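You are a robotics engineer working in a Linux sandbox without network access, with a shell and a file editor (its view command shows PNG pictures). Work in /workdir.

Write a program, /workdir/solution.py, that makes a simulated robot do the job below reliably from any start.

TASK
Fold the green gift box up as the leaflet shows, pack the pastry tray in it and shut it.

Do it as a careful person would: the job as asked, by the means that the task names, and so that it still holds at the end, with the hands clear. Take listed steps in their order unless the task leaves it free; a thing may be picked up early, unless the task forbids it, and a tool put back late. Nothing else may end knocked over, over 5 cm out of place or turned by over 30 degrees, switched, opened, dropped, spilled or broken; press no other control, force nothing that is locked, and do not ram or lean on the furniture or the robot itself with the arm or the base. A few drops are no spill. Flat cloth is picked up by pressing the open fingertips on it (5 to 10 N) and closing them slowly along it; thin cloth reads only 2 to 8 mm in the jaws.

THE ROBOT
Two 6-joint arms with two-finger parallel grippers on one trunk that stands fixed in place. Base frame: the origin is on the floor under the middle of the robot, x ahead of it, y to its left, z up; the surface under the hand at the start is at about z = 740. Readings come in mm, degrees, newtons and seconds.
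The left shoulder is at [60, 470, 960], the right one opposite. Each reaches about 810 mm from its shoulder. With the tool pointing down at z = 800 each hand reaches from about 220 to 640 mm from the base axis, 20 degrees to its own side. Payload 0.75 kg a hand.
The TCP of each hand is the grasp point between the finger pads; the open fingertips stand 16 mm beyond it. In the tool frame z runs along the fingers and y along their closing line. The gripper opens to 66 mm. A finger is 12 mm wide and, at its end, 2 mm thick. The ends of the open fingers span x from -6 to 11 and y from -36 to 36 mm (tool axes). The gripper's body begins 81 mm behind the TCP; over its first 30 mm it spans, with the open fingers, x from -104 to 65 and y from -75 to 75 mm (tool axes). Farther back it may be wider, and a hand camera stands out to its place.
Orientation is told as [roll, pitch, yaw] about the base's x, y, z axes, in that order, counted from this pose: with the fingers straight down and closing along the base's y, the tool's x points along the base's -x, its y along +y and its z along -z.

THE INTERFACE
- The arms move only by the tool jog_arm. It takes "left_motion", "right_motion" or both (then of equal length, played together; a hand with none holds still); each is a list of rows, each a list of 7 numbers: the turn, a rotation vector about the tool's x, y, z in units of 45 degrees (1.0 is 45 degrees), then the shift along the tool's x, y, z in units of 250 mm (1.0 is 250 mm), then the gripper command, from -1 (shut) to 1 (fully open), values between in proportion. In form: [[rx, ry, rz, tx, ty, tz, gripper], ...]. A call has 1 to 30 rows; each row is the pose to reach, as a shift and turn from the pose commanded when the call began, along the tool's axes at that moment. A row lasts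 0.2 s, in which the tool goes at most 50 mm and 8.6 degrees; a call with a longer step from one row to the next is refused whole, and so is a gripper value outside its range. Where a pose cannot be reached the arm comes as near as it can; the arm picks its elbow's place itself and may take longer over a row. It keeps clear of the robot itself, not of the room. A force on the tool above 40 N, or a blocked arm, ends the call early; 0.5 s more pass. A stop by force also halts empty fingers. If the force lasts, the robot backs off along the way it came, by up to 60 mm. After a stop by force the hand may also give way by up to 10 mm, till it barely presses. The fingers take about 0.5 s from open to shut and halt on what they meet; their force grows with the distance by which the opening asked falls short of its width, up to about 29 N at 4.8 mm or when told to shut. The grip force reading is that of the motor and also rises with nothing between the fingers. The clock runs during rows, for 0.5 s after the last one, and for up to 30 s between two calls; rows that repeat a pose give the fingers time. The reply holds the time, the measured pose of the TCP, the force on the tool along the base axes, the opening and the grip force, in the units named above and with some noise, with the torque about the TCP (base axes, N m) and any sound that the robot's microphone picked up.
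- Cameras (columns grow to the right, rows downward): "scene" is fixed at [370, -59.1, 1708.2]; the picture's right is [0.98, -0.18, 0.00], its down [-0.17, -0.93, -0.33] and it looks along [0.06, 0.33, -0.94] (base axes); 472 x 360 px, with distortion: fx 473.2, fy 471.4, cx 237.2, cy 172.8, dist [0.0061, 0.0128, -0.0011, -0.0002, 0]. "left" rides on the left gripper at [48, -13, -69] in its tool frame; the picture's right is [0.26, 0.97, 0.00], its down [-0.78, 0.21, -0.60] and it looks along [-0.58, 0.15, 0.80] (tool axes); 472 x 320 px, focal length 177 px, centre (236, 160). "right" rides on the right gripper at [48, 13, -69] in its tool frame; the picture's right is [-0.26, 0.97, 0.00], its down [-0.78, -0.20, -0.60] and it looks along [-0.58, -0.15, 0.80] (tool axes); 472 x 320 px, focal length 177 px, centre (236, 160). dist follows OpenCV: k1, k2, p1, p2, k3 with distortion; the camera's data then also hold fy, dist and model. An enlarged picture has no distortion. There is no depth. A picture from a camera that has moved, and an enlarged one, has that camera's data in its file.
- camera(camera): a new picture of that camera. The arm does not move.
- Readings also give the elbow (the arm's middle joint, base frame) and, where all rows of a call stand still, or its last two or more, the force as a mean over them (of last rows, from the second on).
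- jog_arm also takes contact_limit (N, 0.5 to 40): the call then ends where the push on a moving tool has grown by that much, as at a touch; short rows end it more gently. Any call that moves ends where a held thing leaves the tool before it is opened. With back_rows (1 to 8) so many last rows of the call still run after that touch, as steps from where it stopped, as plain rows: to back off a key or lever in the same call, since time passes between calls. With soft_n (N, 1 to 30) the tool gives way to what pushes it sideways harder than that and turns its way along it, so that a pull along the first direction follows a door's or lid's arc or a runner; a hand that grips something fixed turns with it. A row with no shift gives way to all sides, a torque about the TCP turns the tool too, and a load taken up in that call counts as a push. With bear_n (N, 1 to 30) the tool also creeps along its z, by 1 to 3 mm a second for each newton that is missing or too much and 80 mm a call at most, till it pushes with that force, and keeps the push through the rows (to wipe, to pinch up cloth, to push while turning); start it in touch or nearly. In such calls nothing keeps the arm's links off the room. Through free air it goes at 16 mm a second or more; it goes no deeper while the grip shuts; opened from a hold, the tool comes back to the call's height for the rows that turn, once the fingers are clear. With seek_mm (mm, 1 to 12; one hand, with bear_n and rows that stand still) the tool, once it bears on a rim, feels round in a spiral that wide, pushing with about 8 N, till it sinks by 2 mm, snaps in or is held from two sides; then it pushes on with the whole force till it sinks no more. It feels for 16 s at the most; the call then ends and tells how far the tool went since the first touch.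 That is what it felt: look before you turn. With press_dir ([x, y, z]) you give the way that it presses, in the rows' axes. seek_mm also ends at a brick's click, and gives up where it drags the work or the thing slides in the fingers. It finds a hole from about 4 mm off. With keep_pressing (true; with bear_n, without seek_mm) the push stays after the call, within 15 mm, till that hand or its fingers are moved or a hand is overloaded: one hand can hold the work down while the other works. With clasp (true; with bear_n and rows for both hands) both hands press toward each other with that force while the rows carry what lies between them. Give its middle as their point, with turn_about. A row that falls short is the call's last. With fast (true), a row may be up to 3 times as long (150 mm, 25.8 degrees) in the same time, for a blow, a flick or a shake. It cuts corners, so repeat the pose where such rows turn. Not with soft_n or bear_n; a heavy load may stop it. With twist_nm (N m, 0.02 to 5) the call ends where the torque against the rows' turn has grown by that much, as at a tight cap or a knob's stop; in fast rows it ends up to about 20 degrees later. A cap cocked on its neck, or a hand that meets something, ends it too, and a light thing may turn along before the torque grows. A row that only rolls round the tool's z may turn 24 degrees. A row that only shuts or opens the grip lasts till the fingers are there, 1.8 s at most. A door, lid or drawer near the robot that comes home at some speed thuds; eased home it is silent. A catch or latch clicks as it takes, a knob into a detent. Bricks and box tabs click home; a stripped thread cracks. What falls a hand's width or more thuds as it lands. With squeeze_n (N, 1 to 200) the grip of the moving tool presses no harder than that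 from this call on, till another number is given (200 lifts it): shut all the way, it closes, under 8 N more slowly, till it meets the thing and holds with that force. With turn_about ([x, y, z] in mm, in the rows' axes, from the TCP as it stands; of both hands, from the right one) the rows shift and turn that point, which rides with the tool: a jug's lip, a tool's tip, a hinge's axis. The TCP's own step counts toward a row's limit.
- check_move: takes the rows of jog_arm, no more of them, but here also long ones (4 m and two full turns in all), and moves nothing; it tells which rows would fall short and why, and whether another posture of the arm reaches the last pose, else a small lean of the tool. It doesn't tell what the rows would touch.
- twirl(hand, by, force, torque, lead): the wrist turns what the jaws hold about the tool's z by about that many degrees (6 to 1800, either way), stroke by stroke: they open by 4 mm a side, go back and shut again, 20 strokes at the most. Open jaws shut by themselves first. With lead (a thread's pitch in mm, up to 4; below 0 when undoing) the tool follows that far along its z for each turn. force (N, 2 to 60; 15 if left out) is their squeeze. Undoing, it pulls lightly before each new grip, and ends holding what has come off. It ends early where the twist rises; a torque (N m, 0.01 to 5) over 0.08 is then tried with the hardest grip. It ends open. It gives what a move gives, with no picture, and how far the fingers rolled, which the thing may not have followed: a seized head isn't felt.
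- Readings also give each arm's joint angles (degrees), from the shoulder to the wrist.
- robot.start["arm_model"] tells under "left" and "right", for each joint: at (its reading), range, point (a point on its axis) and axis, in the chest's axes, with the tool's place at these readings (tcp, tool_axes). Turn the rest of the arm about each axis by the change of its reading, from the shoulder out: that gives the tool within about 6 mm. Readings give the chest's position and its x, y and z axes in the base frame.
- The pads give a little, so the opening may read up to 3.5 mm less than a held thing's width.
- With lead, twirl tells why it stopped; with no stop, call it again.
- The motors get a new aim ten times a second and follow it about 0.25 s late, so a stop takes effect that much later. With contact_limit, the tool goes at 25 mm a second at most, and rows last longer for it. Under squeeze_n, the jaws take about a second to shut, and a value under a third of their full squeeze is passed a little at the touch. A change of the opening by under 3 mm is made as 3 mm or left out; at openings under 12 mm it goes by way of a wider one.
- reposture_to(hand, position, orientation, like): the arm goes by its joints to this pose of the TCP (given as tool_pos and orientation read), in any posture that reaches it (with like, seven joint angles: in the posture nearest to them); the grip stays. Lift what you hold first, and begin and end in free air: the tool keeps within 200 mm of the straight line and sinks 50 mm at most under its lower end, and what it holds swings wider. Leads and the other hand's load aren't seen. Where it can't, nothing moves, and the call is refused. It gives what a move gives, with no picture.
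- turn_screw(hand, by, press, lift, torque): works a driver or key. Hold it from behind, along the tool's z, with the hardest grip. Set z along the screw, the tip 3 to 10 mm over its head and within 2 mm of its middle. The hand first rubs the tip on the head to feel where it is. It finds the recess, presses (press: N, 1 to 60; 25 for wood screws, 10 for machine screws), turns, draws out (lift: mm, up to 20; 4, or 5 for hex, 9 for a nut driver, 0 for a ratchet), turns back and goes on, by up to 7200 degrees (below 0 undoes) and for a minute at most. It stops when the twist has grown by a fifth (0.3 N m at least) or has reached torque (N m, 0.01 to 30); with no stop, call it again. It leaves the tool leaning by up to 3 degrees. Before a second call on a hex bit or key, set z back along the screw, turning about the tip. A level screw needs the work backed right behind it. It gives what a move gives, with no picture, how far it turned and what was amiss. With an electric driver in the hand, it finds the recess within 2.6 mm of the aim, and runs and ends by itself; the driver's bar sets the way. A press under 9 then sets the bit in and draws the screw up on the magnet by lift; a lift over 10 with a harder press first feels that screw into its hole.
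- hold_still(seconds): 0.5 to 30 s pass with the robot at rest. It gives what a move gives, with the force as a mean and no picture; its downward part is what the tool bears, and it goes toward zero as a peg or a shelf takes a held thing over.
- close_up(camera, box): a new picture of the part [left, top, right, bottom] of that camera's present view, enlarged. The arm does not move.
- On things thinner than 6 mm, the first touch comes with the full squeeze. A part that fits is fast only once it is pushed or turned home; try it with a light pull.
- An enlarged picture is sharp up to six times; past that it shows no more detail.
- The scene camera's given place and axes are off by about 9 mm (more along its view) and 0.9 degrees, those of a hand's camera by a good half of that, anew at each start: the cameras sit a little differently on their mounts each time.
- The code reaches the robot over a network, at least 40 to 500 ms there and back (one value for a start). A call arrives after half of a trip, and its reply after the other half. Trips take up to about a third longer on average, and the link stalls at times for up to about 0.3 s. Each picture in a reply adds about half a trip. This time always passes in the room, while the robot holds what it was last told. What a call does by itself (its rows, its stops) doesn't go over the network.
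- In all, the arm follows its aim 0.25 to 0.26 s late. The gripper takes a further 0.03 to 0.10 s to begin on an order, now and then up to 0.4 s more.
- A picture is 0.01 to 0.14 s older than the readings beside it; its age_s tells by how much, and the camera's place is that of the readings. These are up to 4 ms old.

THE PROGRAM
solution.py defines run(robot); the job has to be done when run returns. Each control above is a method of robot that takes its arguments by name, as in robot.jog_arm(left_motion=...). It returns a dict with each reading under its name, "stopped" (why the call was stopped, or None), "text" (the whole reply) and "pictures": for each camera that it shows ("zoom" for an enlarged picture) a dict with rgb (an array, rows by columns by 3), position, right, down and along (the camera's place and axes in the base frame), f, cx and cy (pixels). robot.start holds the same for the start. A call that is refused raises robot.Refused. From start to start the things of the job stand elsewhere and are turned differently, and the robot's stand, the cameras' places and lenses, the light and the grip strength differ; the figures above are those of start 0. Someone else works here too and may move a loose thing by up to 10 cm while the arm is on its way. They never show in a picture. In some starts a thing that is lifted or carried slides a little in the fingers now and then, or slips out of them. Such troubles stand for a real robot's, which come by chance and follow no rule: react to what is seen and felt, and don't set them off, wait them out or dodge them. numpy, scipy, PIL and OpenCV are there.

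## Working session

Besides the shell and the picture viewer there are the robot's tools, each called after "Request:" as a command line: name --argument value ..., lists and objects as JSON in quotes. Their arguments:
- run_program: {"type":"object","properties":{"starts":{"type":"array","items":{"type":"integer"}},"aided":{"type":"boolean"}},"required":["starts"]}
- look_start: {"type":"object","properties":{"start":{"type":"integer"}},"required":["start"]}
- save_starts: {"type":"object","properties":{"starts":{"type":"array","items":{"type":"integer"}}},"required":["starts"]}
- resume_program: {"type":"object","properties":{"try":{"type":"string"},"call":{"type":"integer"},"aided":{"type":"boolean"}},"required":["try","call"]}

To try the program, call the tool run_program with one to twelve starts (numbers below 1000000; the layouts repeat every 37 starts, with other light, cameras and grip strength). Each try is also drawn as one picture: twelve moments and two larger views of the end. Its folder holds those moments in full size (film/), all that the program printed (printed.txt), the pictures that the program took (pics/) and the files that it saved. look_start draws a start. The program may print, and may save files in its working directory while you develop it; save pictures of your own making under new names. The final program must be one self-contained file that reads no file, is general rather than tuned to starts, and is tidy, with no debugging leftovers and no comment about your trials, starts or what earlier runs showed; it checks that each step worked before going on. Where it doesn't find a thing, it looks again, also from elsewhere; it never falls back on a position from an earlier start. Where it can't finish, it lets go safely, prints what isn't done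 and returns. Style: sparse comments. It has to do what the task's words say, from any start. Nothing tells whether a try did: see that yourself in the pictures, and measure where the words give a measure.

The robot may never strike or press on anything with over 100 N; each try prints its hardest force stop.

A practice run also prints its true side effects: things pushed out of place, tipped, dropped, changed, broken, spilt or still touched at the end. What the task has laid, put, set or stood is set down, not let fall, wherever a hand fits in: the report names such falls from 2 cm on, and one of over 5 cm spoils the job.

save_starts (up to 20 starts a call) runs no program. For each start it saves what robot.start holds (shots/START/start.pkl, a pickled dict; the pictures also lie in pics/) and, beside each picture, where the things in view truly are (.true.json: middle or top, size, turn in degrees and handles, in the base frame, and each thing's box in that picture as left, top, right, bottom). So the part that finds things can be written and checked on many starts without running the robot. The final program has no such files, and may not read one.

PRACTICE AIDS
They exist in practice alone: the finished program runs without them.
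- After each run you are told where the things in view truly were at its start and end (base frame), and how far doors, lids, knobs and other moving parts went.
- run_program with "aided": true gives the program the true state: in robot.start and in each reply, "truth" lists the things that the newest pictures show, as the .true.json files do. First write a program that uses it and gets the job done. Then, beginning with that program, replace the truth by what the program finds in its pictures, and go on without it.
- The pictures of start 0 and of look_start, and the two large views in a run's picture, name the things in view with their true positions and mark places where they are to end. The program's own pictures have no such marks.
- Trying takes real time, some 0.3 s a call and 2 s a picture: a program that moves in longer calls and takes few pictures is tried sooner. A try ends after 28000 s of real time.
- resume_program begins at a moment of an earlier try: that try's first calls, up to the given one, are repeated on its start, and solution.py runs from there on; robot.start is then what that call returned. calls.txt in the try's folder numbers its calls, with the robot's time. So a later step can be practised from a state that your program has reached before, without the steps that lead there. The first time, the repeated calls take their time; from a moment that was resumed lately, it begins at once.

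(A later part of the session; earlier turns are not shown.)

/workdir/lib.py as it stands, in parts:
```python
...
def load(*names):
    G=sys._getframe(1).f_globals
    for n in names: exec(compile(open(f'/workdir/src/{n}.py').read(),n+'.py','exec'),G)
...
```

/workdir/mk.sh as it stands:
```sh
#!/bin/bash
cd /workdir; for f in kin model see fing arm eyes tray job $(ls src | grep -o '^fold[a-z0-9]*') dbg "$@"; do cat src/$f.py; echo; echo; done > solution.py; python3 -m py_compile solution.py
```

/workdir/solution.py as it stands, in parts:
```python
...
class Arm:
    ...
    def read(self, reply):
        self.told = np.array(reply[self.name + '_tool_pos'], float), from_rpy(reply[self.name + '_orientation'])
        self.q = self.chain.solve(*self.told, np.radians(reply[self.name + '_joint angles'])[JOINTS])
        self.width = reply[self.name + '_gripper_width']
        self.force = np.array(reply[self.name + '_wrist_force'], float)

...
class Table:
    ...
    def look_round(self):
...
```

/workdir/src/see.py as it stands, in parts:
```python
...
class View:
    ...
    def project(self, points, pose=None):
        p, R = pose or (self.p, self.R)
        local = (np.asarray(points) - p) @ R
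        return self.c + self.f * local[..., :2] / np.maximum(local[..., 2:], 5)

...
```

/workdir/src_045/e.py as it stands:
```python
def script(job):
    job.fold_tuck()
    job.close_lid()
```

```bash
cd /workdir && cat src/fold3.py src/fold9.py src/dbg.py src/e.py lg sm res.py
```

```text
class Packing(Sides):
    """Putting the tray in, folding the lid's flaps and shutting it."""

    def tray_is_in(self, view):
        middle = self.box.at(0, 0, CARD + 14)
        place = find_tray(view, middle[:2] - 25, middle[:2] + 25, middle[2])
        if place is None:
            return False
        u, v, _ = (point(*place[:2], 0) - middle) @ self.box.axes()
        return -14 < u < 21 and abs(v) < 10 and abs(np.cos(np.radians(place[2] - self.box.state['yaw']))) < 0.15

    def pack_tray(self):
        arm = self.right
        if self.retries:
            self.withdraw(self.left, arm)
            if self.tray_is_in(self.eyes.scene(self.box.corners())):
                return
            self.search_tray()
        self.bring_box(LID_NEAR)
        height = self.pick_tray()
        u, v, _ = self.box.axes().T
        tip, R = self.box.at(3, 0, height + CARD), hand_axes(UP, u * np.sign(u @ arm.aim()[1][:, 1]))
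        self.rig.move({arm: [(tip + 195 * v + 18 * UP, R), (tip + 180 * v + 70 * UP,), (tip + 70 * UP,)]}, rest=2)
        self.look([arm], ['lid'])
        held = arm.pose()[0]
        place = find_tray(self.eyes.hand(arm), held[:2] - 25, held[:2] + 25, held[2] - height + 14)
        if arm.width < 47:
            raise Failed('the tray has left the fingers')
        slid = 0 if place is None else (place[:2] - held[:2]) @ v[:2]
        say(self, 'over box %.1f' % slid, arm)
        tip = self.box.at(3, -slid, height + CARD)
        self.rig.move({arm: [(tip + 62 * UP, hand_axes(UP, self.box.axes()[:, 0] * (u @ R[:, 1]))), (tip + 15 * UP,)]}, speed=60)
        self.put_tray(tip, 63)
        self.withdraw(arm)
        self.look([], ['lid', 'tuck'])
        if not self.tray_is_in(self.eyes.scene(self.box.corners())):
            raise Failed('the tray does not lie in the box')

    def oblique(self, along, across, side, lean):
        """Tool axes for a hand that comes along a panel and leans to this side of the box."""
        R = hand_axes(along + lean * self.outward(side), across)
        return R if R[:, 0] @ self.outward(side) > 0 else R * [-1, -1, 1]

    def wing_goal(self, side, angle):
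        crease = self.crease(side + ' wing', 165)
        R = hand_axes(UP + self.outward(side) + np.interp(angle, [0, 130], [0.3, -0.15]) * self.box.axes()[:, 0], Y)
        push = crease.along(angle + 90)
        return crease.at(36, angle, CARD / 2 + overhang(R, push)), R, 0, 1.5 * push * (angle > 0)

    def fold_wing(self, side):
        """One hand pinches the lid, the other sweeps the wing."""
        worker, holder = self.crew(side)
        name, other = side + ' wing', 'left' if side == 'right' else 'right'
        self.bring_box(LID_NEAR)

        def grip(angle, out=0):
            lid = self.crease('lid', -25 * SIDES[side])
            R = self.oblique(lid.along(angle), lid.along(angle + 90), other, 0.4)
            return lid.at(86, angle) - out * R[:, 2], R

        self.approach({holder: (*grip(self.box.state['lid'], 85), 50)}, 200)
        rest = self.box.state['lid']
        self.rig.move({holder: [grip(rest), (None, None, None, None, 0.4), (None, None, 0), (None, None, None, None, 0.4),
                                grip((rest - 15) / 2), grip(-15)]}, speed=70)
        self.box.state['lid'] = -15
        tip, R = self.wing_goal(side, -25)[:2]
        self.rig.travel({worker: (tip + 45 * self.outward(side) + 15 * UP, R, 0)}, 130, 1)
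        self.look([worker], ['lid'], 4)
        self.rig.move({worker: [self.wing_goal(side, a) for a in (-25, 0, 20, 40, 60, 80, 100, 120, 135)]}, speed=60)
        crease = self.crease(name, 165)
        self.overbend(worker, lambda a: self.wing_goal(side, a), lambda: crease.angle_of(worker.pose()[0], 5), 149)
        tip, R = self.wing_goal(side, 60)[:2]
        self.rig.move({worker: [self.wing_goal(side, a) for a in (130, 110, 90)]
                       + [(tip, R, 0, FREE), (tip + 45 * self.outward(side) + 20 * UP,)]}, speed=80)
        self.rig.move({holder: [grip(-27), (None, None, 50), grip(-27, 85)]}, speed=80)
        self.box.state.update({name: 92, 'lid': -30})
        self.withdraw(worker, holder, height=200)
        self.look([], ['lid', 'tuck'], scans=[[name]])
        self.demand(name, 75)

    def hold_rim(self, goal):
        self.hold(self.left, (0, -86, 57), self.crease('right outer').hand(38), self.right, goal, 200)

    def fold_tuck(self):
        worker, holder = self.right, self.left
        self.bring_box(LID_NEAR)

        def goal(angle, tuck, out=0):
            lid = self.crease('lid', -20)
            R = self.oblique(lid.along(angle + tuck), lid.along(angle + tuck + 90), 'left', np.interp(tuck, [0, 80], [0.45, 0.9]))
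            return lid.at(LID, angle) + 25 * lid.along(angle + tuck) - out * R[:, 2], R

        lid, tuck = self.box.state['lid'], self.box.state['tuck']
        self.hold_rim((*goal(lid, tuck, 55), 40))
        self.rig.move({worker: [goal(lid, tuck), (None, None, None, None, 0.4), (None, None, 0), (None, None, None, None, 0.4)]
                       + [goal(*pose) for pose in np.linspace((lid, tuck), (-32, 115), 7)]}, speed=60, rest=20)
        say(self, 'tuck bent', worker, holder)
        self.rig.move({worker: [goal(-30, 90), goal(-28, 70), (None, None, 40), goal(-28, 70, 60)]}, speed=80, rest=1)
        self.box.state.update({'lid': -30, 'tuck': 65})
        self.look([worker, holder], ['lid', 'tuck'], 10)
        self.demand('tuck', 50)
        self.unhold(holder)

    def shut_lid(self):
        """Bring the lid over with one finger while the other keeps the tuck bent till it is inside the front wall."""
        worker, holder = self.right, self.left
        self.bring_box(LID_NEAR)

        def goal(angle, depth, lean=0, width=OPEN, tuck=None):
            lid, push = self.crease('lid'), 0
            rear = lid.at(LID - depth, angle, CARD / 2)
            if tuck:
                front = lid.at(LID, angle) + depth * lid.along(angle + tuck) - CARD / 2 * lid.along(angle + tuck + 90)
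                lean, width, push = angle - 90 + tuck / 2, np.linalg.norm(front - rear), np.interp(tuck, [65, 110], [0, 3.5])
            R = self.oblique(lid.along(lean), lid.along(lean + 90), 'left', np.interp(lean, [-25, 25], [0.45, 0.85]))
            return rear + width / 2 * lid.along(lean + 90) + 2.6 * lid.along(lean), R, width, -push * lid.along(lean)

        rest = min(self.box.state['lid'], 25)
        tip, R = goal(rest - 6, 20, -15)[:2]
        self.hold_rim((tip - 85 * R[:, 2], R, OPEN))
        opening = [goal(a, 20, np.interp(a, [-30, 10], [-15, -25])) for a in np.linspace(rest - 6, 28, 5)]
        self.rig.move({worker: opening + [goal(a, depth, tuck=tuck) for a, depth, tuck in [
            (32, 30, 65), (36, 32, 90), (42, 33, 114), (52, 33, 114)]]}, speed=50)
        say(self, 'half shut', worker)
        self.rig.move({worker: [goal(60, 32, tuck=114), goal(68, 29, tuck=110)]}, speed=40)
        say(self, 'tuck in', worker)
        self.rig.move({worker: [goal(70, 27, 0, 45), goal(80, 22, 0, 50), goal(90, 18, 0, 50), (None, None, None, -8 * UP)]}, speed=40, rest=20)
        say(self, 'pressed', worker, holder)
        self.rig.move({worker: [(None, None, None, FREE), (worker.aim()[0] + 60 * UP,)]}, speed=40)
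        self.unhold(holder)
        self.withdraw(worker, holder)
        self.box.state.update({'lid': 88, 'tuck': 90})
        self.inspect()
        self.demand('lid', 85)
        self.withdraw(worker, holder)
def persist(job, step, tries=5):
    """Run a step till its checks pass; after a failure let go and look at everything anew."""
    for job.retries in range(tries):
        try:
            if job.retries:
                job.let_go()
                job.inspect()
            step()
            return True
        except (Failed, job.robot.Refused) as trouble:
            print('Trying again:', trouble)
            out('  ** FAILED', str(trouble)[:150])
    return False


def steps_of(job):
    steps = [('find the box', job.look_round), ('clear the tray away', job.clear_tray), ('lay the blank out', job.lay_out),
             ('raise the front wall', job.raise_front), ('raise the back wall', job.raise_back)]
    steps += [(f'fold the {side} ears', partial(job.fold_ears, side)) for side in ('right', 'left')]
    steps += [(f'lock the {side} wall', partial(job.roll_side, side)) for side in SIDES]
    steps += [('pack the tray', job.pack_tray)]
    steps += [(f'fold the {side} wing', partial(job.fold_wing, side)) for side in SIDES]
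    return steps + [('fold the tuck', job.fold_tuck), ('shut the lid', job.shut_lid)]
import pickle, time, copy, traceback, base64, zlib
np.set_printoptions(precision=1, suppress=True, linewidth=220)
LOG = []
JOB = []
SHORT = {'left wall top': 'Lt', 'right wall top': 'Rt', 'right inner wall': 'Ri', 'right outer wall': 'Ro', 'left inner wall': 'Li', 'left outer wall': 'Lo',
         'right front ear': 'RFe', 'right back ear': 'RBe', 'left front ear': 'LFe', 'left back ear': 'LBe', 'front wall': 'F', 'back wall': 'B', 'lid': 'lid',
         'tuck flap': 'tuck', 'left lid wing': 'Lw', 'right lid wing': 'Rw'}
def truth(reply):
    return {t['name'].replace('green gift box ', ''): t for t in reply.get('truth') or []}
def tstr(reply):
    T = truth(reply)
    s = ''
    if 'green gift box' in T:
        b = T['green gift box']; s = 'box %d,%d,%d y%d t%d' % (*b['centre'], b['yaw'] + 90, b['tilt'])
    if 'pastry tray' in T:
        b = T['pastry tray']; s += ' tray %d,%d,%d y%d t%d' % (*b['centre'], b['yaw'], b['tilt'])
    return s + ' ' + ' '.join('%s=%.0f' % (v, T[k]['now']) for k, v in SHORT.items() if k in T and abs(T[k]['now']) > 0.5)
PLAIN = (np.ndarray, list, tuple, dict, float, int, str, type(None), np.floating)
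def snapshot(job):
    keep = lambda o, skip=(): copy.deepcopy({k: v for k, v in vars(o).items() if isinstance(v, PLAIN) and k not in skip})
    return dict(arms={a.name: keep(a) for a in (job.left, job.right)}, job=keep(job), box=job.box and dict(job.box.state),
                eyes=keep(job.eyes, ('sightings', 'fingers', 'misfit', 'views')))
def TRACE(rig):
    r = rig.reply
    LOG.append(dict(r={k: v for k, v in r.items() if k != 'pictures'}, state=snapshot(JOB[0])))
    extra = [l for l in r['text'].split('\n') if 'joints allow' not in l and not l.startswith(('left_', 'right_', 'time', 'chest', 'stop', 'camera', 'picture'))]
    if extra or r['stopped']: out('   !!', (r['stopped'] or '')[:90], [e.replace('approached as far as the arm can', '')[:150] for e in extra])
OUT = open('log.txt', 'w')
def out(*a):
    print(*a, file=OUT); OUT.flush()
def bstr(box):
    s = box.state
    short = lambda k: SHORT.get(k.replace('top', 'inner') + ' wall') or SHORT.get(k) or SHORT.get(k + ' flap') or SHORT.get(k.replace('wing', 'lid wing')) or k
    return 'est %.1f,%.1f y%.1f ' % (s['x'], s['y'], s['yaw']) + ' '.join('%s=%.0f' % (short(k), v) for k, v in s.items() if k not in ('x', 'y', 'z', 'yaw') and abs(v) > 0.5)
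def say(job, label, *arms):
    rig = job.rig
    if LOG: LOG[-1]['state'] = snapshot(job)
    loc = lambda p: (p - job.box.at(0, 0, 0)) @ job.box.axes()
    out('%5.1f %s' % (rig.reply['time'], label), *['%s%s e%s F%s w%.0f' % (a.name[0], loc(a.pose()[0]), loc(a.pose()[0]) - loc(a.aim()[0]), (a.force @ job.box.axes()).round().astype(int), a.width) for a in arms],
        '|', tstr(rig.reply) if arms else tstr(rig.reply) + ' | ' + bstr(job.box))
def begin(robot):
    st = pickle.loads(zlib.decompress(base64.b64decode(STATE))) if 'STATE' in globals() else None
    if st:
        for k, v in {**st['start'], **st['r']}.items(): robot.start.setdefault(k, v)
        robot.start['arm_model'] = st['start']['arm_model']
        robot.start['pictures'] = {k: dict(st['scene'], rgb=np.zeros((360, 472, 3), np.uint8)) for k in ('scene', 'left', 'right')}
    job = Packing(robot); JOB.append(job)
    if st:
        s = st['state']
        for a in (job.left, job.right): vars(a).update(s['arms'][a.name])
        vars(job).update(s['job']); vars(job.eyes).update(s['eyes'])
        job.box = Box(0, 0, 0); job.box.state.update({k: v for k, v in s['box'].items() if k in job.box.state})
    return job
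VIEWS = []
def keep_views(job, views, names):
    VIEWS.append(dict(t=job.rig.reply['time'], names=names, state=dict(job.box.state), truth=truth(job.rig.reply),
                      views=[dict(rgb=v.rgb.astype(np.uint8), position=v.p, right=v.R[:, 0], down=v.R[:, 1], along=v.R[:, 2], f=v.f[0], fy=v.f[1], cx=v.c[0], cy=v.c[1]) for v in views]))
def chain(job, first=0, last=99):
    for k, (name, step) in enumerate(steps_of(job)):
        if first <= k <= last:
            out('## %d %s  t=%.0f' % (k, name, job.rig.reply['time']))
            if not persist(job, step):
                out('GAVE UP'); job.let_go(); return
    out('DONE')
def run(robot):
    job = begin(robot)
    try:
        script(job)
    except Exception:
        out(traceback.format_exc()[-900:])
    finally:
        pickle.dump(VIEWS, open('views.pkl', 'wb'))
        scene = {k: v for k, v in robot.start['pictures']['scene'].items() if k != 'rgb'}
        pickle.dump(dict(start={k: v for k, v in robot.start.items() if k not in ('pictures', 'truth')}, scene=scene, log=LOG), open('log.pkl', 'wb'))
def script(job):
    chain(job)
#!/bin/bash
# lg RUNPATTERN [from] [to]
cd /workdir; for d in runs/${1:-$(ls runs | tail -1)}*; do echo "== $d"; sed -E 's/ (Lo|Ro|RFe|RBe|LFe|LBe|F|B)=(88|89|90)//g; s/ (Lt|Rt)=9[345]//g; s/ (Li|Ri)=(8[456]|90)//g; s/ (tuck|Lw|Rw|Lo|Ro|Li|Ri|Lt|Rt|[LR][FB]e|F|B|lid)=-?[01]\b//g; s/box ([0-9]+,-?[0-9]+),74[0-2] /\1 /; s/ t0 / /; s/\[ +/[/g; s/  +/ /g; s/\.[0-9]?([] ,])/\1/g' $d/log.txt | { [ -n "$TRAY" ] && cat || sed -E 's/ ?tray [-0-9]+,[-0-9]+,[0-9]+ y[-0-9]+( t[0-9]+)?//'; } | grep -v '^ *[~^]*$' | awk -v a=${2:-0} -v b=${3:-99999} '{if ($1+0>0) t=$1+0; if (t>=a && t<=b) print}' | cut -c1-220; done
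#!/usr/bin/env python3
import sys,glob,re
for d in sorted(glob.glob('/workdir/runs/*'))[-int(sys.argv[1]):]:
    try: L=open(d+'/log.txt').read().split('\n')
    except Exception: print(d,'no log'); continue
    s=d.split('/')[-1]+':'; step=''
    for l in L:
        if l.startswith('##'): step=l.split()[1]
        elif '** FAILED' in l: s+=' [%s %s]'%(step,l.split('FAILED')[1].strip()[:60])
        elif l.startswith(('GAVE','DONE')): s+=' '+l
        elif 'Error' in l: s+=' ERR '+l[:100]
    print(s)
import sys,pickle,glob,base64,zlib
run=glob.glob(f'runs/{sys.argv[1]}*')[0]; D=pickle.load(open(run+'/log.pkl','rb'))
t=float(sys.argv[2]) if len(sys.argv)>2 else 1e9
l=[x for x in D['log'] if x['r']['time']<=t+0.05][-1]
l=dict(l,start=D['start'],scene=D['scene'])
open('src/state.py','w').write('STATE = %r\n'%base64.b64encode(zlib.compress(pickle.dumps(l))))
print(run,l['r']['time'],[x[:60] for x in open(run+'/calls.txt') if abs(float(x.split()[1])-l['r']['time'])<0.3])
```

```bash
cd /workdir && ./lg 046_start10 | cut -c1-200 | head -150
```

```text
== runs/046_start10
## 0 find the box t=0
 3 located | 319,105 y35 | est 338,100 y35 
 6 survey | 319,105 y35 | est 319,100 y35 
 n 3 4 misfit 1.3337698291114015
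 11 survey | 319,105 y35 | est 320,100 y35 
 n 6 8 misfit 1.2965161560148875
## 1 clear the tray away t=12
 tray [324 -143 253] 0.7720277
 tray [323 -145 253] 0.83735317
 24 at tray r[-139 -202 17] e[0 -1 2] F[1 0 3] w66 | 319,105 y35 
 27 gripped r[-140 -202 15] e[-0 -1 0] F[-2 -1 4] w55 | 319,105 y35 
 33 set down r[-120 -446 16] e[-0 -3 2] F[2 0 5] w55 | 319,105 y35 
## 2 lay the blank out t=40
 40 located | 319,105 y35 | est 320,100 y35 
 44 look 343 0.92 | 319,105 y35 | est 320,100 y35 
 49 slid l[-22 -74 1] e[9 4 -1] F[3 12 11] w0 | 325,20 y35 
 55 located | 324,18 y35 | est 325,12 y35 
 59 look 382 0.93 | 324,18 y35 | est 325,12 y35 
 66 slid l[62 150 1] e[4 2 -1] F[4 -6 1] w0 r[142 -122 2] e[-1 -15 -2] F[-14 -5 10] w0 | 336,17 y82 
 72 located | 336,17 y83 | est 336,12 y83 
 76 survey | 336,17 y83 | est 336,14 y82 
 n 9 12 misfit 1.3065980535860313
 82 survey | 336,17 y83 | est 337,14 y82 
 n 12 16 misfit 1.3484733936002269
 88 survey | 336,17 y83 | est 337,14 y82 
 n 15 20 misfit 1.3549471209862505
## 3 raise the front wall t=89
 95 look 376 0.95 | 336,17 y83 | est 337,14 y82 
 99 holding l[15 -28 1] e[-0 -0 -2] F[-1 -4 11] w0 | 336,16 y83 
103 bearing r[-74 -28 4] e[-0 -0 -1] F[-21 7 3] w66 | 336,17 y83 
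106 pried r[-63 -30 33] e[-2 -2 -7] F[-12 1 -4] w66 | 338,19 y83 F=31
109 look 382 0.90 | 338,19 y83 F=10 | est 339,17 y83 F=8
122 held 155 156 r[-9 -27 23] e[3 0 0] F[-6 3 10] w0 | 339,20 y84 RFe=-53 LFe=-53 F=153
125 look 472 0.82 | 339,20 y84 RFe=-27 LFe=-27 | est 340,17 y83 F=92 LFe=-28 RFe=-28
## 4 raise the back wall t=129
131 look 394 0.84 | 339,19 y84 LFe=-27 | est 340,16 y83 F=92 LFe=-28 RFe=-28
136 holding r[150 5 3 ] e[0 5 -2] F[-4 1 13] w0 | 339,19 y84
139 bearing l[220 0 5] e[-1 0 -0] F[10 7 5] w66 | 338,19 y84
142 pried l[200 0 35] e[-8 0 0] F[6 -1 -9] w65 | 338,18 y83 tuck=10
149 look 449 0.92 | 338,19 y83 RFe=-27 LFe=-27 tuck=10 | est 340,16 y83 F=92 tuck=12 LFe=-28 RFe=-28
153 holding r[-11 -1 1] e[-0 -1 -1] F[6 -3 11] w0 | 338,19 y83 RFe=-27 LFe=-27 F=81 tuck=10
153 look 340 0.77 | 338,19 y83 RFe=-27 LFe=-27 F=81 tuck=10 | est 340,16 y83 F=92 tuck=11 LFe=-28 RFe=-28
159 tuck pinched l[213 0 68] e[-3 0 0] F[-5 -4 1] w2 | 338,19 y83 RFe=-27 LFe=-27 F=81 B=13 lid=10 tuck=16
166 look 297 0.72 | 338,19 y83 RFe=-27 LFe=-27 F=81 B=33 tuck=7 | est 339,16 y83 F=92 B=31 lid=3 tuck=7 LFe=-28 RFe=-28
171 pinched l[166 -1 78] e[-1 -1 1] F[2 1 2] w2 | 338,18 y83 RFe=-27 LFe=-27 F=81 B=33 tuck=7
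183 held 162 158 l[24 -0 103] e[-1 -0 5] F[10 6 16] w2 | 338,18 y83 RFe=-27 RBe=-61 LFe=-27 LBe=-61 F=81 B=156 lid=-84 tuck=2
189 look 348 0.67 | 338,18 y83 RFe=-27 RBe=-32 LFe=-27 LBe=-32 F=81 B=87 lid=-37 tuck=4 | est 339,15 y83 F=92 B=87 lid=-37 tuck=5 LFe=-28 LBe=-32 RFe=-28 RBe=-25
## 5 fold the right ears t=196
199 look 274 0.61 | 338,18 y83 RFe=-27 LFe=-27 LBe=-32 F=80 B=87 lid=-38 tuck=4 | est 339,15 y83 F=92 B=87 lid=-37 tuck=5 LFe=-28 LBe=-32 RFe=-28 RBe=-25
208 turned r[-48 -98 39] e[1 -0 3] F[-12 10 1] w2 | 380,4 y180 t1 RFe=-27 RBe=-32 LFe=-27 LBe=-32 B=84 lid=-39
213 located | 380,4 y180 RFe=-27 RBe=-32 LFe=-27 LBe=-32 | est 381,1 y179 F=92 B=87 lid=-37 tuck=5 LFe=-28 LBe=-32 RFe=-28 RBe=-25
217 look 290 0.75 | 380,4 y180 RFe=-27 LFe=-27 B=84 lid=-39 tuck=4 | est 381,1 y179 F=92 B=87 lid=-37 tuck=5 LFe=-28 LBe=-32 RFe=-28 RBe=-25
222 holding r[-10 40 1] e[1 0 -1] F[-1 0 13] w0 | 380,4 y180 RFe=-27 LFe=-27 LBe=-32 B=84 lid=-39
230 swept l[-28 -54 13] e[-3 1 3] F[6 -7 4] w0 | 380,4 y180 RFe=152 LFe=-27 LBe=-32 F=83 B=84 lid=-39
241 swept l[29 -51 13] e[2 4 3] F[6 -7 3] w0 | 380,4 y180 RFe=100 LFe=-27 LBe=-32 F=86 B=80 lid=-40
243 look 353 0.86 | 380,4 y180 RFe=81 LFe=-27 LBe=-32 F=82 B=80 lid=-40 | est 381,1 y179 F=82 B=79 lid=-39 tuck=5 LFe=-28 LBe=-32 RFe=84 RBe=83
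## 6 fold the left ears t=247
249 look 332 0.92 | 380,4 y180 RFe=81 RBe=84 LFe=-27 F=82 B=80 lid=-40 | est 381,1 y179 F=82 B=79 lid=-39 tuck=5 LFe=-28 LBe=-32 RFe=84 RBe=83
253 holding l[-9 -40 1] e[2 -0 -2] F[0 1 11] w0 | 379,4 y180 RFe=80 RBe=84 LFe=-27 F=82 B=80 lid=-40
261 swept r[-32 52 14] e[-3 -3 4] F[6 7 2] w0 | 379,4 y180 RFe=78 RBe=84 LFe=158 F=83 B=80 lid=-40
272 swept r[31 54 13 ] e[0 -0 2] F[5 7 3] w0 | 379,4 y180 RFe=78 RBe=84 F=83 B=80 lid=-40
275 look 341 0.84 | 379,4 y180 RFe=78 RBe=84 F=83 B=80 lid=-40 | est 380,2 y179 F=83 B=80 lid=-40 tuck=5 LBe=85 RFe=84 RBe=83
## 7 lock the left wall t=279
281 look 357 0.94 | 379,4 y180 RFe=78 RBe=84 LBe=86 F=83 B=80 lid=-40 | est 381,1 y179 F=83 B=80 lid=-40 tuck=5 LBe=85 RFe=84 RBe=83
285 holding l[-9 -29 0] e[2 -1 -2] F[2 -4 13] w0 | 379,4 y180 RFe=78 RBe=84 LBe=86 F=83 B=80 lid=-40
293 squared r[-3 69 47 ] e[-3 -0 -4 ] F[0 0 2] w38 | 379,4 y180 RFe=78 RBe=84 LFe=85 LBe=85 B=82 lid=-40
302 bearing r[-17 170 5 ] e[0 0 -1] F[7 14 5] w66 | 379,4 y180 RFe=78 RBe=84 LFe=84 LBe=85 B=82 lid=-40
305 pried r[-16 142 50] e[1 -4 -1] F[0 3 -4] w66 | 379,5 y180 Lt=15 Li=43 Lo=3 RFe=78 RBe=84 LFe=84 LBe=85 B=82 lid=-40
309 look 357 0.97 | 379,5 y180 Lt=3 Li=18 RFe=78 RBe=84 LFe=84 LBe=85 B=82 lid=-40 | est 380,2 y179 B=82 lid=-40 tuck=5 LBe=85 Li=10 RFe=84 RBe=83
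317 rolled r[-1 73 14] e[-1 1 -0] F[5 5 4] w35 | 379,5 y180 Lt=83 Li=65 RFe=78 RBe=84 B=83 lid=-40
322 pinched r[0 81 13] e[0 -3 0] F[5 6 5] w8 | 377,10 y180 Lt=73 Li=107 RFe=78 RBe=84 B=83
 !! ['heard: click']
325 borne r[1 83 2] e[1 1 -10] F[2 3 12] w10 | 377,9 y179 Lt=81 Li=99 RFe=78 RBe=84 B=86
330 look 224 0.66 | 379,23 y178 Lt=80 Li=99 RFe=78 RBe=84 | est 379,14 y178 B=87 lid=-39 tuck=5 Lo=96 RFe=84 RBe=83
334 look 234 0.71 | 379,23 y178 Lt=80 Li=99 RFe=78 RBe=84 lid=-41 tuck=4 | est 380,14 y178 B=86 lid=-38 tuck=5 Lo=96 RFe=84 RBe=83
## 8 lock the right wall t=335
338 look 271 0.65 | 379,23 y178 Lt=80 Li=99 RFe=78 lid=-41 | est 380,14 y178 B=86 lid=-38 tuck=5 Lo=96 RFe=84 RBe=83
343 holding r[-8 27 2] e[3 -0 -1] F[1 0 13] w0 | 379,23 y178 Lt=80 Li=99 RFe=78 RBe=84 lid=-41
351 squared l[-2 -70 46] e[-2 -0 -4] F[1 -1 2] w38 | 379,23 y178 Lt=80 Li=99 RFe=78 RBe=84
360 bearing l[-19 -174 6] e[-1 -4 0] F[7 -14 7] w66 | 379,22 y178 Lt=80 Li=99 RFe=78 RBe=84 lid=-41
363 pried l[-19 -146 53] e[-1 2 -0] F[-1 -5 -2] w66 | 379,21 y178 Lt=80 Rt=18 Ri=40 Li=99 RFe=78 RBe=84
366 look 264 0.92 | 379,21 y178 Lt=80 Rt=2 Ri=15 Li=99 RFe=78 RBe=84 lid=-41 | est 382,19 y178 B=85 lid=-38 tuck=5 Lo=96 RFe=84 RBe=83 Ri=9
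374 rolled l[-0 -71 15] e[-0 1 1] F[5 -5 4] w35 | 379,21 y178 Lt=80 Rt=99 Ri=46 Li=99
379 pinched l[1 -79 16] e[1 5 4 ] F[3 -3 8] w8 | 379,16 y179 Lt=80 Rt=70 Ri=110 Li=99
 !! ['heard: click']
382 borne l[3 -80 4] e[1 -1 -11] F[0 -1 8] w10 | 378,16 y179 Lt=80 Rt=82 Ri=99 Li=99
388 look 136 0.44 | 379,2 y179 Lt=80 Rt=81 Ri=98 Li=99 | est 382,5 y178 F=92 B=85 lid=-36 tuck=5 Lo=96 Ro=97
 ** FAILED the box is not as it was expected
401 located | 379,2 y179 Lt=80 Rt=81 Ri=98 Li=99 tuck=4 | est 382,0 y178 F=92 B=85 lid=-36 tuck=5 Lo=96 Ro=97
405 look 624 0.89 | 379,2 y179 Lt=80 Rt=81 Ri=98 Li=99 lid=-42 tuck=4 | est 381,-0 y178 B=87 lid=-39 tuck=4 Lw=2 Lo=96 Rw=3 Ri=45
414 look 223 0.74 | 379,2 y179 Lt=80 Rt=81 Ri=98 Li=99 lid=-42 tuck=4 | est 381,-0 y178 B=87 lid=-39 tuck=4 Lw=2 Lo=96 Rw=3 Ri=45
419 holding r[-9 28 1] e[2 0 -1] F[0 0 13] w0 | 379,2 y179 Lt=80 Rt=81 Ri=98 Li=99 lid=-42
421 look 214 0.82 | 379,2 y179 Lt=80 Rt=81 Ri=98 Li=99 lid=-42 | est 381,-0 y178 B=87 lid=-39 tuck=4 Lw=2 Lo=96 Rw=3 Ri=47
429 rolled l[4 -73 11] e[4 -0 -3 ] F[6 -7 2] w35 | 379,2 y179 Lt=80 Rt=82 Ri=97 Li=99 lid=-42
433 pinched l[2 -83 9] e[2 1 -2] F[7 -8 3] w8 | box 380,1,743 y179 t1 Lt=47 Rt=88 Ri=93 Li=60 Lo=54 LBe=86 lid=-42
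437 borne l[2 -85 1] e[0 -1 -8] F[1 -4 15] w10 | 379,2 y179 Lt=47 Rt=89 Ri=92 Li=59 Lo=52 LBe=86 lid=-42
442 look 238 0.62 | 381,-13 y179 Lt=49 Rt=90 Ri=89 Li=61 Lo=54 LBe=86 lid=-42 | est 380,-15 y178 lid=-41 tuck=4 Lw=2 Lo=96 Rw=3 Ro=92
447 pressed l[1 -84 55] e[1 -0 -1] F[3 -5 18] w0 | 381,-13 y179 Lt=49 Rt=92 Ri=87 Li=61 Lo=53 LBe=86
453 pressed l[1 -84 55] e[1 0 -1] F[-6 5 18] w0 | 381,-13 y179 Lt=49 Li=60 Lo=53 LBe=86
459 look 180 0.64 | 380,-11 y179 Lt=47 Li=58 Lo=51 LBe=86 tuck=4 | est 380,-13 y179 lid=-41 tuck=4 Lw=2 Lo=96 Rw=3 Ro=91
 ** FAILED the right wall did not click home
464 located | 380,-11 y179 Lt=47 Li=58 Lo=51 LBe=86 tuck=4 | est 380,-13 y179 lid=-41 tuck=4 Lw=2 Lo=96 Rw=3 Ro=91
468 look 541 0.82 | 380,-11 y179 Lt=47 Li=58 Lo=51 LBe=86 lid=-42 | est 382,-13 y179 F=91 B=87 lid=-39 tuck=4 Lw=2 Lo=96 Rw=4 Ri=56
477 look 223 0.72 | 380,-11 y179 Lt=47 Li=58 Lo=51 LBe=86 lid=-42 | est 382,-13 y179 F=91 B=87 lid=-39 tuck=4 Lw=2 Lo=96 Rw=4 Ri=56
482 holding r[-9 28 2] e[2 0 -1] F[2 3 13] w0 | 380,-11 y179 Lt=46 Li=58 Lo=42 LBe=86 lid=-42
484 look 214 0.89 | 380,-11 y179 Lt=46 Li=58 Lo=42 LBe=86 lid=-42 | est 382,-13 y179 B=87 lid=-39 tuck=4 Lw=2 Lo=96 Rw=4 Ri=56
491 rolled l[3 -72 11] e[3 -0 -3] F[6 -8 3] w35 | 380,-12 y179 Lt=46 Li=57 Lo=42 LBe=86 lid=-42
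496 pinched l[2 -82 10] e[2 1 -1] F[7 -9 2] w9 | 381,-13 y180 t1 Lt=46 Li=57 Lo=41 LBe=86
499 borne l[1 -83 8] e[-0 -0 -2] F[-1 1 20] w9 | 381,-13 y180 Lt=46 Li=57 Lo=41 LBe=86
504 look 322 0.84 | 382,-14 y179 Lt=46 Li=57 Lo=41 LBe=86 | est 383,-15 y179 lid=-39 tuck=4 Lw=2 Lo=96 Rw=4
510 pressed l[1 -84 55] e[1 -0 -1] F[-2 3 18] w0 | 382,-14 y179 Lt=46 Li=57 Lo=41 LBe=86
516 pressed l[1 -85 55] e[1 -0 -1] F[4 -5 19] w0 | 382,-13 y180 Lt=46 Li=57 Lo=41 LBe=86
521 look 228 0.91 | 382,-13 y180 Lt=46 Li=57 Lo=41 LBe=86 tuck=4 | est 383,-15 y179 lid=-40 tuck=4 Lw=2 Lo=96 Rw=4
## 9 pack the tray t=522
 tray [484 -327 270] 0.8027114
529 at tray r[-101 311 17] e[0 -0 2] F[-1 -1 3] w66 | 382,-13 y180 Lt=46 Li=57 Lo=41 LBe=86 lid=-42 tuck=4
535 gripped r[-98 313 14 ] e[2 1 -1 ] F[3 1 3] w0 | 382,-13 y180 Lt=46 Li=57 Lo=41 LBe=86 lid=-42 tuck=4
 ** FAILED the tray is not between the fingers
544 located | 382,-13 y180 Lt=46 Li=57 Lo=41 LBe=86 lid=-42 tuck=4 | est 383,-15 y179 lid=-40 tuck=4 Lw=2 Lo=96 Rw=4
549 look 577 0.88 | 382,-13 y180 Lt=46 Li=57 Lo=41 LBe=86 lid=-42 tuck=4 | est 384,-15 y179 F=91 B=87 lid=-40 tuck=4 Lw=2 Lo=96 Rw=4
 tray [403 -278 271] 0.8025273
 tray [403 -277 272] 0.7917895
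565 at tray r[-18 262 15] e[0 1 0] F[-2 0 3] w66 | 382,-13 y180 Lt=46 Li=57 Lo=41 LBe=86 lid=-42 tuck=4
568 gripped r[-18 262 14] e[0 1 -0] F[1 1 4] w55 | 382,-13 y180 Lt=46 Li=57 Lo=41 LBe=86 lid=-42 tuck=4
572 look 131 0.62 | 382,-10 y180 Li=58 LBe=86 lid=-42 | est 384,-12 y179 F=91 B=87 lid=-39 tuck=4 Lw=2 Lo=96 Rw=4
 tray [382 -13 271 ] 0.5970725
572 over box -0 r[2 0 89] e[-0 -2 2] F[9 13 0] w55 | 382,-10 y180 Li=58 LBe=86 lid=-42
577 set down r[2 0 17] e[-0 0 2] F[1 3 3] w55 | 382,-10 y180 Lt=47 Li=58 Lo=50 LBe=86 lid=-42
584 look 200 0.70 | 380,-11 y180 Lt=46 Li=58 Lo=50 LBe=86 lid=-42 tuck=4 | est 383,-13 y179 F=91 B=87 lid=-41 tuck=6 Lw=2 Lo=96 Rw=4
 tray [381 -13 270] 0.57441276
## 10 fold the left wing t=585
589 look 281 0.64 | 380,-11 y180 Lt=46 Li=58 LBe=86 lid=-42 tuck=4 | est 382,-13 y179 F=91 B=87 lid=-41 tuck=6 Lw=2 Lo=96 Rw=4
598 look 191 0.62 | 381,-10 y180 t1 Lt=46 Li=57 Lo=50 LBe=86 lid=-20 tuck=4 | est 384,-12 y179 F=91 B=87 lid=-14 tuck=6 Lw=2 Lo=96 Rw=4
610 held 154 152 r[50 47 118] e[-0 -0 0] F[-1 1 2] w0 | box 386,-6,743 y180 t1 Lt=47 Li=58 Lo=52 LBe=86 lid=-17 tuck=4 Lw=160
619 look 151 0.61 | 388,-6 y181 Lt=46 Li=57 Lo=48 LBe=86 lid=-32 tuck=4 Lw=94 | est 390,-8 y181 F=91 B=87 lid=-29 tuck=6 Lw=70 Lo=96 Rw=4
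 ** FAILED the left wing panel stands at only 70 degrees
624 located | 388,-6 y181 Lt=46 Li=57 Lo=48 LBe=86 lid=-32 tuck=4 Lw=94 | est 390,-8 y181 F=91 B=87 lid=-29 tuck=6 Lw=70 Lo=96 Rw=4
629 look 593 0.76 | 388,-6 y181 Lt=46 Li=57 Lo=48 LBe=86 lid=-32 tuck=4 Lw=94 | est 390,-8 y181 F=91 lid=-30 tuck=3 Lw=62 Lo=96
636 look 215 0.51 | 388,-6 y181 Lt=46 Li=57 Lo=48 LBe=86 lid=-32 tuck=4 Lw=94 | est 390,-8 y181 F=91 lid=-30 tuck=3 Lw=62 Lo=96
 ** FAILED the box is not as it was expected
649 located | 388,-6 y181 Lt=46 Li=57 Lo=48 LBe=86 lid=-32 tuck=4 Lw=94 | est 390,-8 y181 F=91 lid=-30 tuck=3 Lw=62 Lo=96
653 look 616 0.77 | 388,-6 y181 Lt=46 Li=57 Lo=48 LBe=86 lid=-32 tuck=4 Lw=94 | est 390,-8 y181 lid=-30 Lw=63 Lo=96
661 look 203 0.55 | 388,-6 y181 Lt=46 Li=57 Lo=48 LBe=86 lid=-32 tuck=4 Lw=94 | est 390,-8 y181 lid=-30 Lw=63 Lo=96
670 look 201 0.52 | 390,-4 y182 Lt=46 Li=57 Lo=48 LBe=86 lid=-17 tuck=4 Lw=94 | est 393,-7 y181 lid=-14 Lw=63 Lo=96
 ** FAILED the box is not as it was expected
684 located | 391,-4 y182 Lt=46 Li=57 Lo=48 LBe=86 lid=-32 tuck=5 Lw=94 | est 372,-26 y248 lid=-14 Lw=63 Lo=96
689 look 98 0.22 | 391,-4 y182 Lt=46 Li=57 Lo=48 LBe=86 lid=-32 tuck=5 Lw=94 | est 372,-27 y249 B=111 lid=-49 tuck=109 Lw=111 Lo=96 Rw=58
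 ** FAILED the box is not as it was expected
707 located | 391,-4 y182 Lt=46 Li=57 Lo=48 LBe=86 lid=-32 tuck=5 Lw=94 | est 356,-7 y181 B=111 lid=-49 tuck=109 Lw=111 Lo=96 Rw=58
```

```bash
cd /workdir && ls runs/046_start0 && ls runs/046_start0/pics | head -20 && head -30 runs/046_start0/calls.txt | cut -c1-150 && ./lg 046_start0 0 200 | cut -c1-170 | head -60
```

```text
calls.txt
film
film.png
log.pkl
log.txt
pics
printed.txt
solution.py
views.pkl
000_left.json
000_left.png
000_right.json
000_right.png
000_scene.json
000_scene.png
003_scene.json
003_scene.png
004_zoom.json
004_zoom.png
006_zoom.json
006_zoom.png
007_left.json
007_left.png
009_right.json
009_right.png
011_zoom.json
011_zoom.png
013_left.json
013_left.png
1 1.2 s reposture_to
2 4.0 s reposture_to
3 4.3 s camera
4 5.1 s close_up
5 8.4 s jog_arm
6 8.7 s close_up
7 9.4 s camera
8 10.0 s camera
9 14.2 s jog_arm
10 14.6 s close_up
11 15.1 s camera
12 15.8 s camera
13 20.7 s jog_arm
14 21.1 s camera
15 25.2 s jog_arm
16 25.6 s camera
17 27.7 s jog_arm
18 29.3 s jog_arm
19 35.2 s jog_arm
20 36.7 s jog_arm
21 38.7 s jog_arm
22 40.2 s jog_arm
23 44.1 s jog_arm
24 45.3 s jog_arm
25 45.6 s camera
26 46.3 s close_up
27 50.8 s jog_arm
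28 51.2 s camera
29 51.8 s camera
30 52.4 s close_up
== runs/046_start0
## 0 find the box t=0
 4 located | 371,242 y-26 | est 371,242 y-26 
 8 survey | 371,242 y-26 | est 376,237 y-26 
 n 3 4 misfit 46.65701316862029
 14 survey | 371,242 y-26 | est 374,237 y-26 
 n 6 8 misfit 45.48986527052345
## 1 clear the tray away t=14
 tray [542 -19 207] 0.8112579
 tray [538 -20 207] 0.7955563
 29 at tray r[259 -156 18] e[-1 1 3] F[-7 -17 3] w66 | 371,242 y-26 
 35 gripped r[262 -154 18] e[1 4 3] F[0 4 1] w0 | 371,242 y-26 
 ** FAILED the tray is not between the fingers
 45 located | 371,242 y-26 | est 374,237 y-26 
 50 look 740 0.95 | 371,242 y-26 | est 374,237 y-26 F=2
 tray [448 -32 203] 0.8067837
 tray [446 -30 203] 0.89025503
 71 at tray r[184 -207 17] e[2 0 2] F[-2 -7 2] w66 | 371,242 y-26 
 74 gripped r[184 -207 16] e[2 0 1] F[1 5 2] w55 | 371,242 y-26 
 81 set down r[344 -465 16] e[-0 -2 1] F[-3 -1 6] w55 | 371,242 y-26 
## 2 lay the blank out t=89
 89 located | 371,242 y-26 | est 374,237 y-26 F=2
 93 look 379 0.95 | 371,242 y-26 | est 374,237 y-26 F=2
101 slid l[135 -203 3] e[4 11 0] F[-12 9 10] w0 | 381,29 y-25 
107 located | 381,28 y-25 | est 382,22 y-25 F=2
112 look 343 0.97 | 381,28 y-25 | est 382,23 y-26 F=2
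123 slid l[-141 87 2] e[5 24 -3] F[6 13 9] w0 r[40 -89 -2] e[-8 -3 -5] F[-5 -10 7] w0 | 430,-46 y-3 
129 located | 431,-46 y-2 | est 432,-51 y-2 F=2
134 look 453 0.96 | 431,-46 y-2 | est 432,-52 y-2 F=2
145 slid l[-159 202 2] e[5 13 -3] F[7 2 3] w0 r[123 55 -1] e[4 -11 -7] F[-8 -11 9] w0 | 400,56 y68 
151 located | 399,52 y71 | est 400,47 y70 F=2
156 look 337 0.79 | 399,52 y71 | est 400,47 y70 F=2
164 slid l[69 145 0] e[20 -2 -2] F[17 8 17] w0 r[6 -165 -1] e[-9 -7 -7 ] F[-10 4 10] w0 | 395,36 y78 
170 located | 393,39 y78 | est 394,34 y77 F=2
175 look 339 0.83 | 393,39 y78 | est 394,34 y77 F=2
183 slid l[92 129 3] e[8 -8 0] F[9 2 12] w0 r[4 -163 -1] e[-4 -1 -7] F[0 -3 5] w0 | 392,8 y90 
189 located | 390,5 y92 | est 391,0 y91 F=2
194 survey | 390,5 y92 | est 391,1 y91 F=2
 n 9 12 misfit 46.62475577400052
200 survey | 390,5 y92 | est 390,-1 y91 F=2
 n 12 16 misfit 47.08094754238845
 ** FAILED the left hand cannot reach [365 154 797]
```

```bash
cd /workdir && cat > replay.py <<'EOF'
import sys,glob,json,pickle,os
import numpy as np
from PIL import Image
def loadpic(f):
    d=json.load(open(f[:-4]+'.json')); d['rgb']=np.array(Image.open(f).convert('RGB')); return d
class Fake:
    class Refused(Exception): pass
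    def __init__(s,run):
        s.dir=glob.glob(f'/workdir/runs/{run}*')[0]
        D=pickle.load(open(s.dir+'/log.pkl','rb')); s.log=[l['r'] for l in D['log']]
        fs=sorted(f for f in glob.glob(s.dir+'/pics/*.png'))
        s.start=dict(D['start']); s.start['pictures']={k:loadpic(s.dir+f'/pics/000_{k}.png') for k in('scene','left','right')}
        s.pics=[f for f in fs if not os.path.basename(f).startswith('000')]
    def move(s,**k): return s.log.pop(0)
    jog_arm=reposture_to=hold_still=move
    def camera(s,camera):
        f=s.pics.pop(0); assert camera in f,(camera,f); return dict(pictures={camera:loadpic(f)})
    def close_up(s,camera,box):
        f=s.pics.pop(0); assert 'zoom' in f,f; return dict(pictures={'zoom':loadpic(f)})
def program():
    os.makedirs('/tmp/w',exist_ok=True); os.chdir('/tmp/w')
    g={}; exec(open('/workdir/solution.py').read(),g); g['OUT']=sys.stdout
    return g
EOF
cat runs/046_start0/pics/007_left.json; echo; ls runs/046_start0/pics | sed -n 1,40p | tr '\n' ' '
cat > t5.py <<'EOF'
from replay import *
g=program(); r=Fake(sys.argv[1]); job=g['begin'](r)
job.look_round()
m=job.eyes.misfit; print(m[:36]); print(m[36:36+36].reshape(-1,6)); print(m[72:].reshape(-1,4))
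EOF
./mk.sh e; python3 t5.py 046_start0
```

```text
{"position": [355.9, 264.0, 949.7], "right": [-0.2552, 0.9474, 0.1931], "down": [0.7775, 0.0824, 0.6235], "along": [0.5748, 0.3093, -0.7576], "f": 177.3, "cx": 236.0, "cy": 160.0, "age_s": 0.022}
000_left.json 000_left.png 000_right.json 000_right.png 000_scene.json 000_scene.png 003_scene.json 003_scene.png 004_zoom.json 004_zoom.png 006_zoom.json 006_zoom.png 007_left.json 007_left.png 009_right.json 009_right.png 011_zoom.json 011_zoom.png 013_left.json 013_left.png 014_right.json 014_right.png 017_scene.json 017_scene.png 019_right.json 019_right.png 032_scene.json 032_scene.png 033_zoom.json 033_zoom.png 036_left.json 036_left.png 037_right.json 037_right.png 038_zoom.json 038_zoom.png 041_scene.json 041_scene.png 043_right.json 043_right.png   4.0 located | box 371,242,741 y-26 t0 tray 541,-13,754 y-152 t0  | est 371.3,242.5 y-26.5 
  8.4 survey | box 371,242,741 y-26 t0 tray 541,-13,754 y-152 t0  | est 376.2,237.9 y-26.6 
     n 3 4 misfit 46.65701316862029
 14.2 survey | box 371,242,741 y-26 t0 tray 541,-13,754 y-152 t0  | est 374.2,237.2 y-26.3 
     n 6 8 misfit 45.489865739317736
[ 1.  -0.2  0.2 -0.8 -1.  -0.6 -0.1 -0.3  0.3  0.1 -0.2 -1.2  0.3 -0.1  0.6  0.4  0.7 -0.3 -1.7  0.6 -1.5  0.1  0.6  0.   0.3  0.4  0.3  0.4  0.5  3.3  0.1 -0.6 -0.1 -0.1 -0.3  0.3]
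[[ 0.4 -0.1 -0.   0.1 -0.1  0.3]
 [ 0.1  0.1  0.2  0.2 -0.2 -0.1]
 [-0.3 -0.1  0.1 -0.6 -0.3 -0.1]
 [-0.4 -0.   0.   0.2 -0.  -0.2]
 [-0.1 -0.1 -0.1  0.1  0.4  0.2]
 [ 0.4  0.3 -0.3  0.1  0.1 -0. ]]
[[-0.2  0.   0.1  0.8]
 [ 0.2  0.2  0.  -0.4]
 [-5.1 -1.2 -1.7 45.5]
 [ 0.2 -0.4 -1.4 -3.9]
 [-0.2 -0.3  0.2  0.2]
 [-0.2 -0.3  0.2 -0.4]
 [13.5  0.1 15.   8.6]
 [ 0.3  0.2  0.1 -1.3]]
```

```bash
cd /workdir && cat > t6.py <<'EOF'
from replay import *
import cv2
g=program(); tiles=[]
for f in sys.argv[1:]:
    f='/workdir/'+f; hand='left' if 'left' in os.path.basename(f) else 'right'
    v=g['View'](loadpic(f)); im=cv2.resize(v.rgb.astype(np.uint8),None,fx=2,fy=2,interpolation=cv2.INTER_CUBIC)
    for s in(1,-1):
        for p in v.project(g['finger_points'](66,s),g['MOUNT'][hand]): cv2.circle(im,tuple((2*p).astype(int)),2,(0,0,255),-1)
        c=g['finger_corners'](v,hand,66,s)
        if c is not None:
            for p in c: cv2.circle(im,tuple((2*p).astype(int)),2,(255,0,0),-1)
    tiles.append(im[200:])
Image.fromarray(np.vstack(tiles)).save('/workdir/v/a.png')
EOF
python3 t6.py runs/046_start0/pics/009_right.png runs/046_start0/pics/014_right.png
```

```text
(no output)
```

View /workdir/v/a.png

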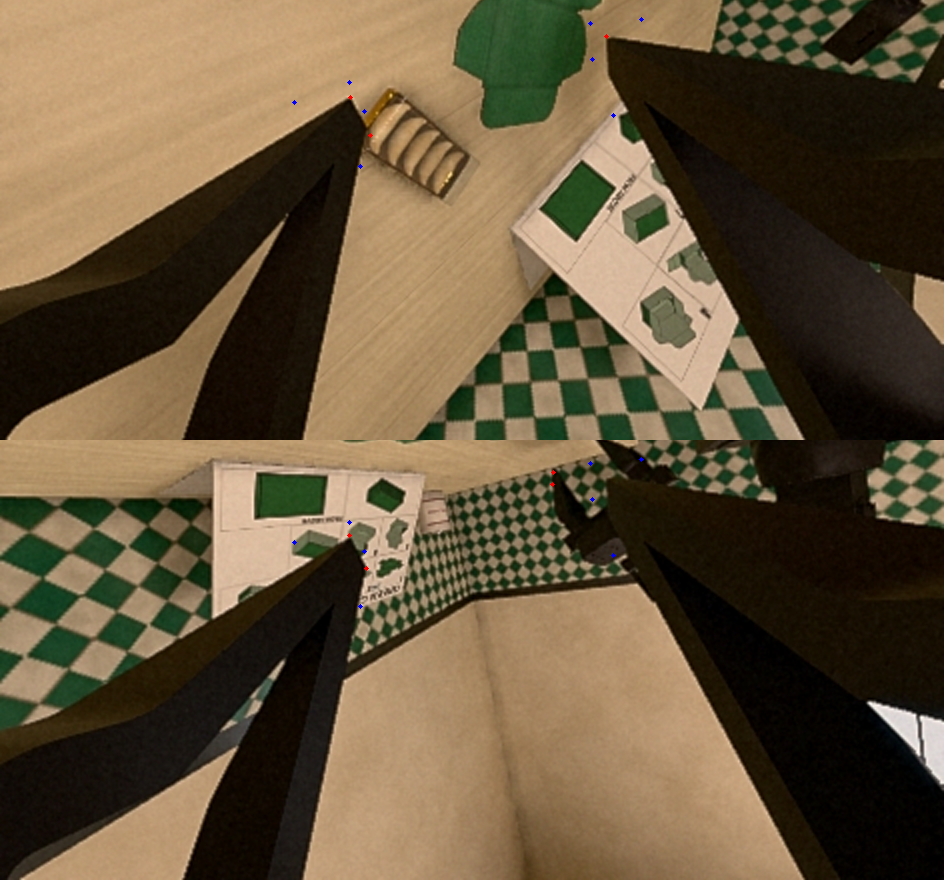

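```bash
cd /workdir && cat > t7.py <<'EOF'
from replay import *
g=program()
res=[]
for f in sorted(glob.glob('/workdir/shots/*/pics/*left.png')+glob.glob('/workdir/shots/*/pics/*right.png'))+sorted(glob.glob('/workdir/runs/046*/pics/0[01]*left.png')+glob.glob('/workdir/runs/046*/pics/0[01]*right.png')):
    hand='left' if 'left' in os.path.basename(f) else 'right'
    v=g['View'](loadpic(f))
    for s in(1,-1):
        c=g['finger_corners'](v,hand,66,s)
        if c is None: res.append((f,s,None,None)); continue
        d=c-v.project(g['finger_points'](66,s),g['MOUNT'][hand])[1:3]
        res.append((f,s,d.mean(0),d[1]-d[0]))
print(len(res),sum(r[2] is None for r in res))
e=np.array([np.linalg.norm(r[3]) for r in res if r[2] is not None]); print(np.percentile(e,[10,50,75,90,95,99]))
m=np.array([r[2] for r in res if r[2] is not None and np.linalg.norm(r[3])<4]); print(m.std(0),np.abs(m).max(0))
for r in res:
    if r[2] is not None and np.linalg.norm(r[3])>3: print(r[0][9:],r[1:])
EOF
python3 t7.py
```

```text
184 0
[ 0.4  1.3  2.2  3.3  4.4 12.5]
[6.2 5.7] [15.6 17.8]
shots/1/pics/000_left.png (-1, array([-6. , -3.3]), array([0.2, 3. ]))
shots/12/pics/000_right.png (1, array([ 13.2, -17.8]), array([-0.9,  3. ]))
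shots/13/pics/000_left.png (-1, array([  8.2, -10.6]), array([-2.9,  2.1]))
shots/15/pics/000_left.png (-1, array([ -8.8, -14.8]), array([0.5, 3.4]))
shots/16/pics/000_right.png (1, array([-3.1, -6.9]), array([-2.8, -7.9]))
shots/18/pics/000_right.png (1, array([  9. , -13.9]), array([-0.2,  3.6]))
shots/18/pics/000_right.png (-1, array([-8. , -8.6]), array([1.5, 3. ]))
shots/22/pics/000_right.png (1, array([0. , 6.9]), array([0.9, 9.2]))
shots/23/pics/000_right.png (1, array([3.8, 1.1]), array([1.2, 7.4]))
shots/24/pics/000_right.png (-1, array([-8.7,  3.2]), array([5.6, 1.6]))
shots/28/pics/000_right.png (1, array([ 3.2, -3.6]), array([-1.5, -4.2]))
shots/29/pics/000_right.png (-1, array([-8.1, -0.7]), array([-2.9,  3.4]))
shots/30/pics/000_right.png (1, array([  5.2, -11.1]), array([-0.8,  3.7]))
shots/33/pics/000_right.png (1, array([-4.8, -2.2]), array([1. , 3.6]))
shots/35/pics/000_left.png (-1, array([-7.6, -9.3]), array([1. , 3.1]))
shots/35/pics/000_right.png (-1, array([-1.4, -3.2]), array([ 0.4, -3.8]))
shots/4/pics/000_right.png (1, array([-14.9,  13.3]), array([ 3.1, 12.9]))
shots/9/pics/000_right.png (-1, array([ 5.5, -2.4]), array([1.4, 3.1]))
runs/046_start0/pics/009_right.png (1, array([  5.7, -27. ]), array([ -4.3, -66.4]))
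runs/046_start0/pics/009_right.png (-1, array([1.8, 9.8]), array([2.6, 4.4]))
runs/046_start0/pics/014_right.png (1, array([-19.3,  -1.7]), array([ -1.6, -12.2]))
runs/046_start10/pics/008_right.png (1, array([ 4.1, -1. ]), array([0.8, 3.9]))
```

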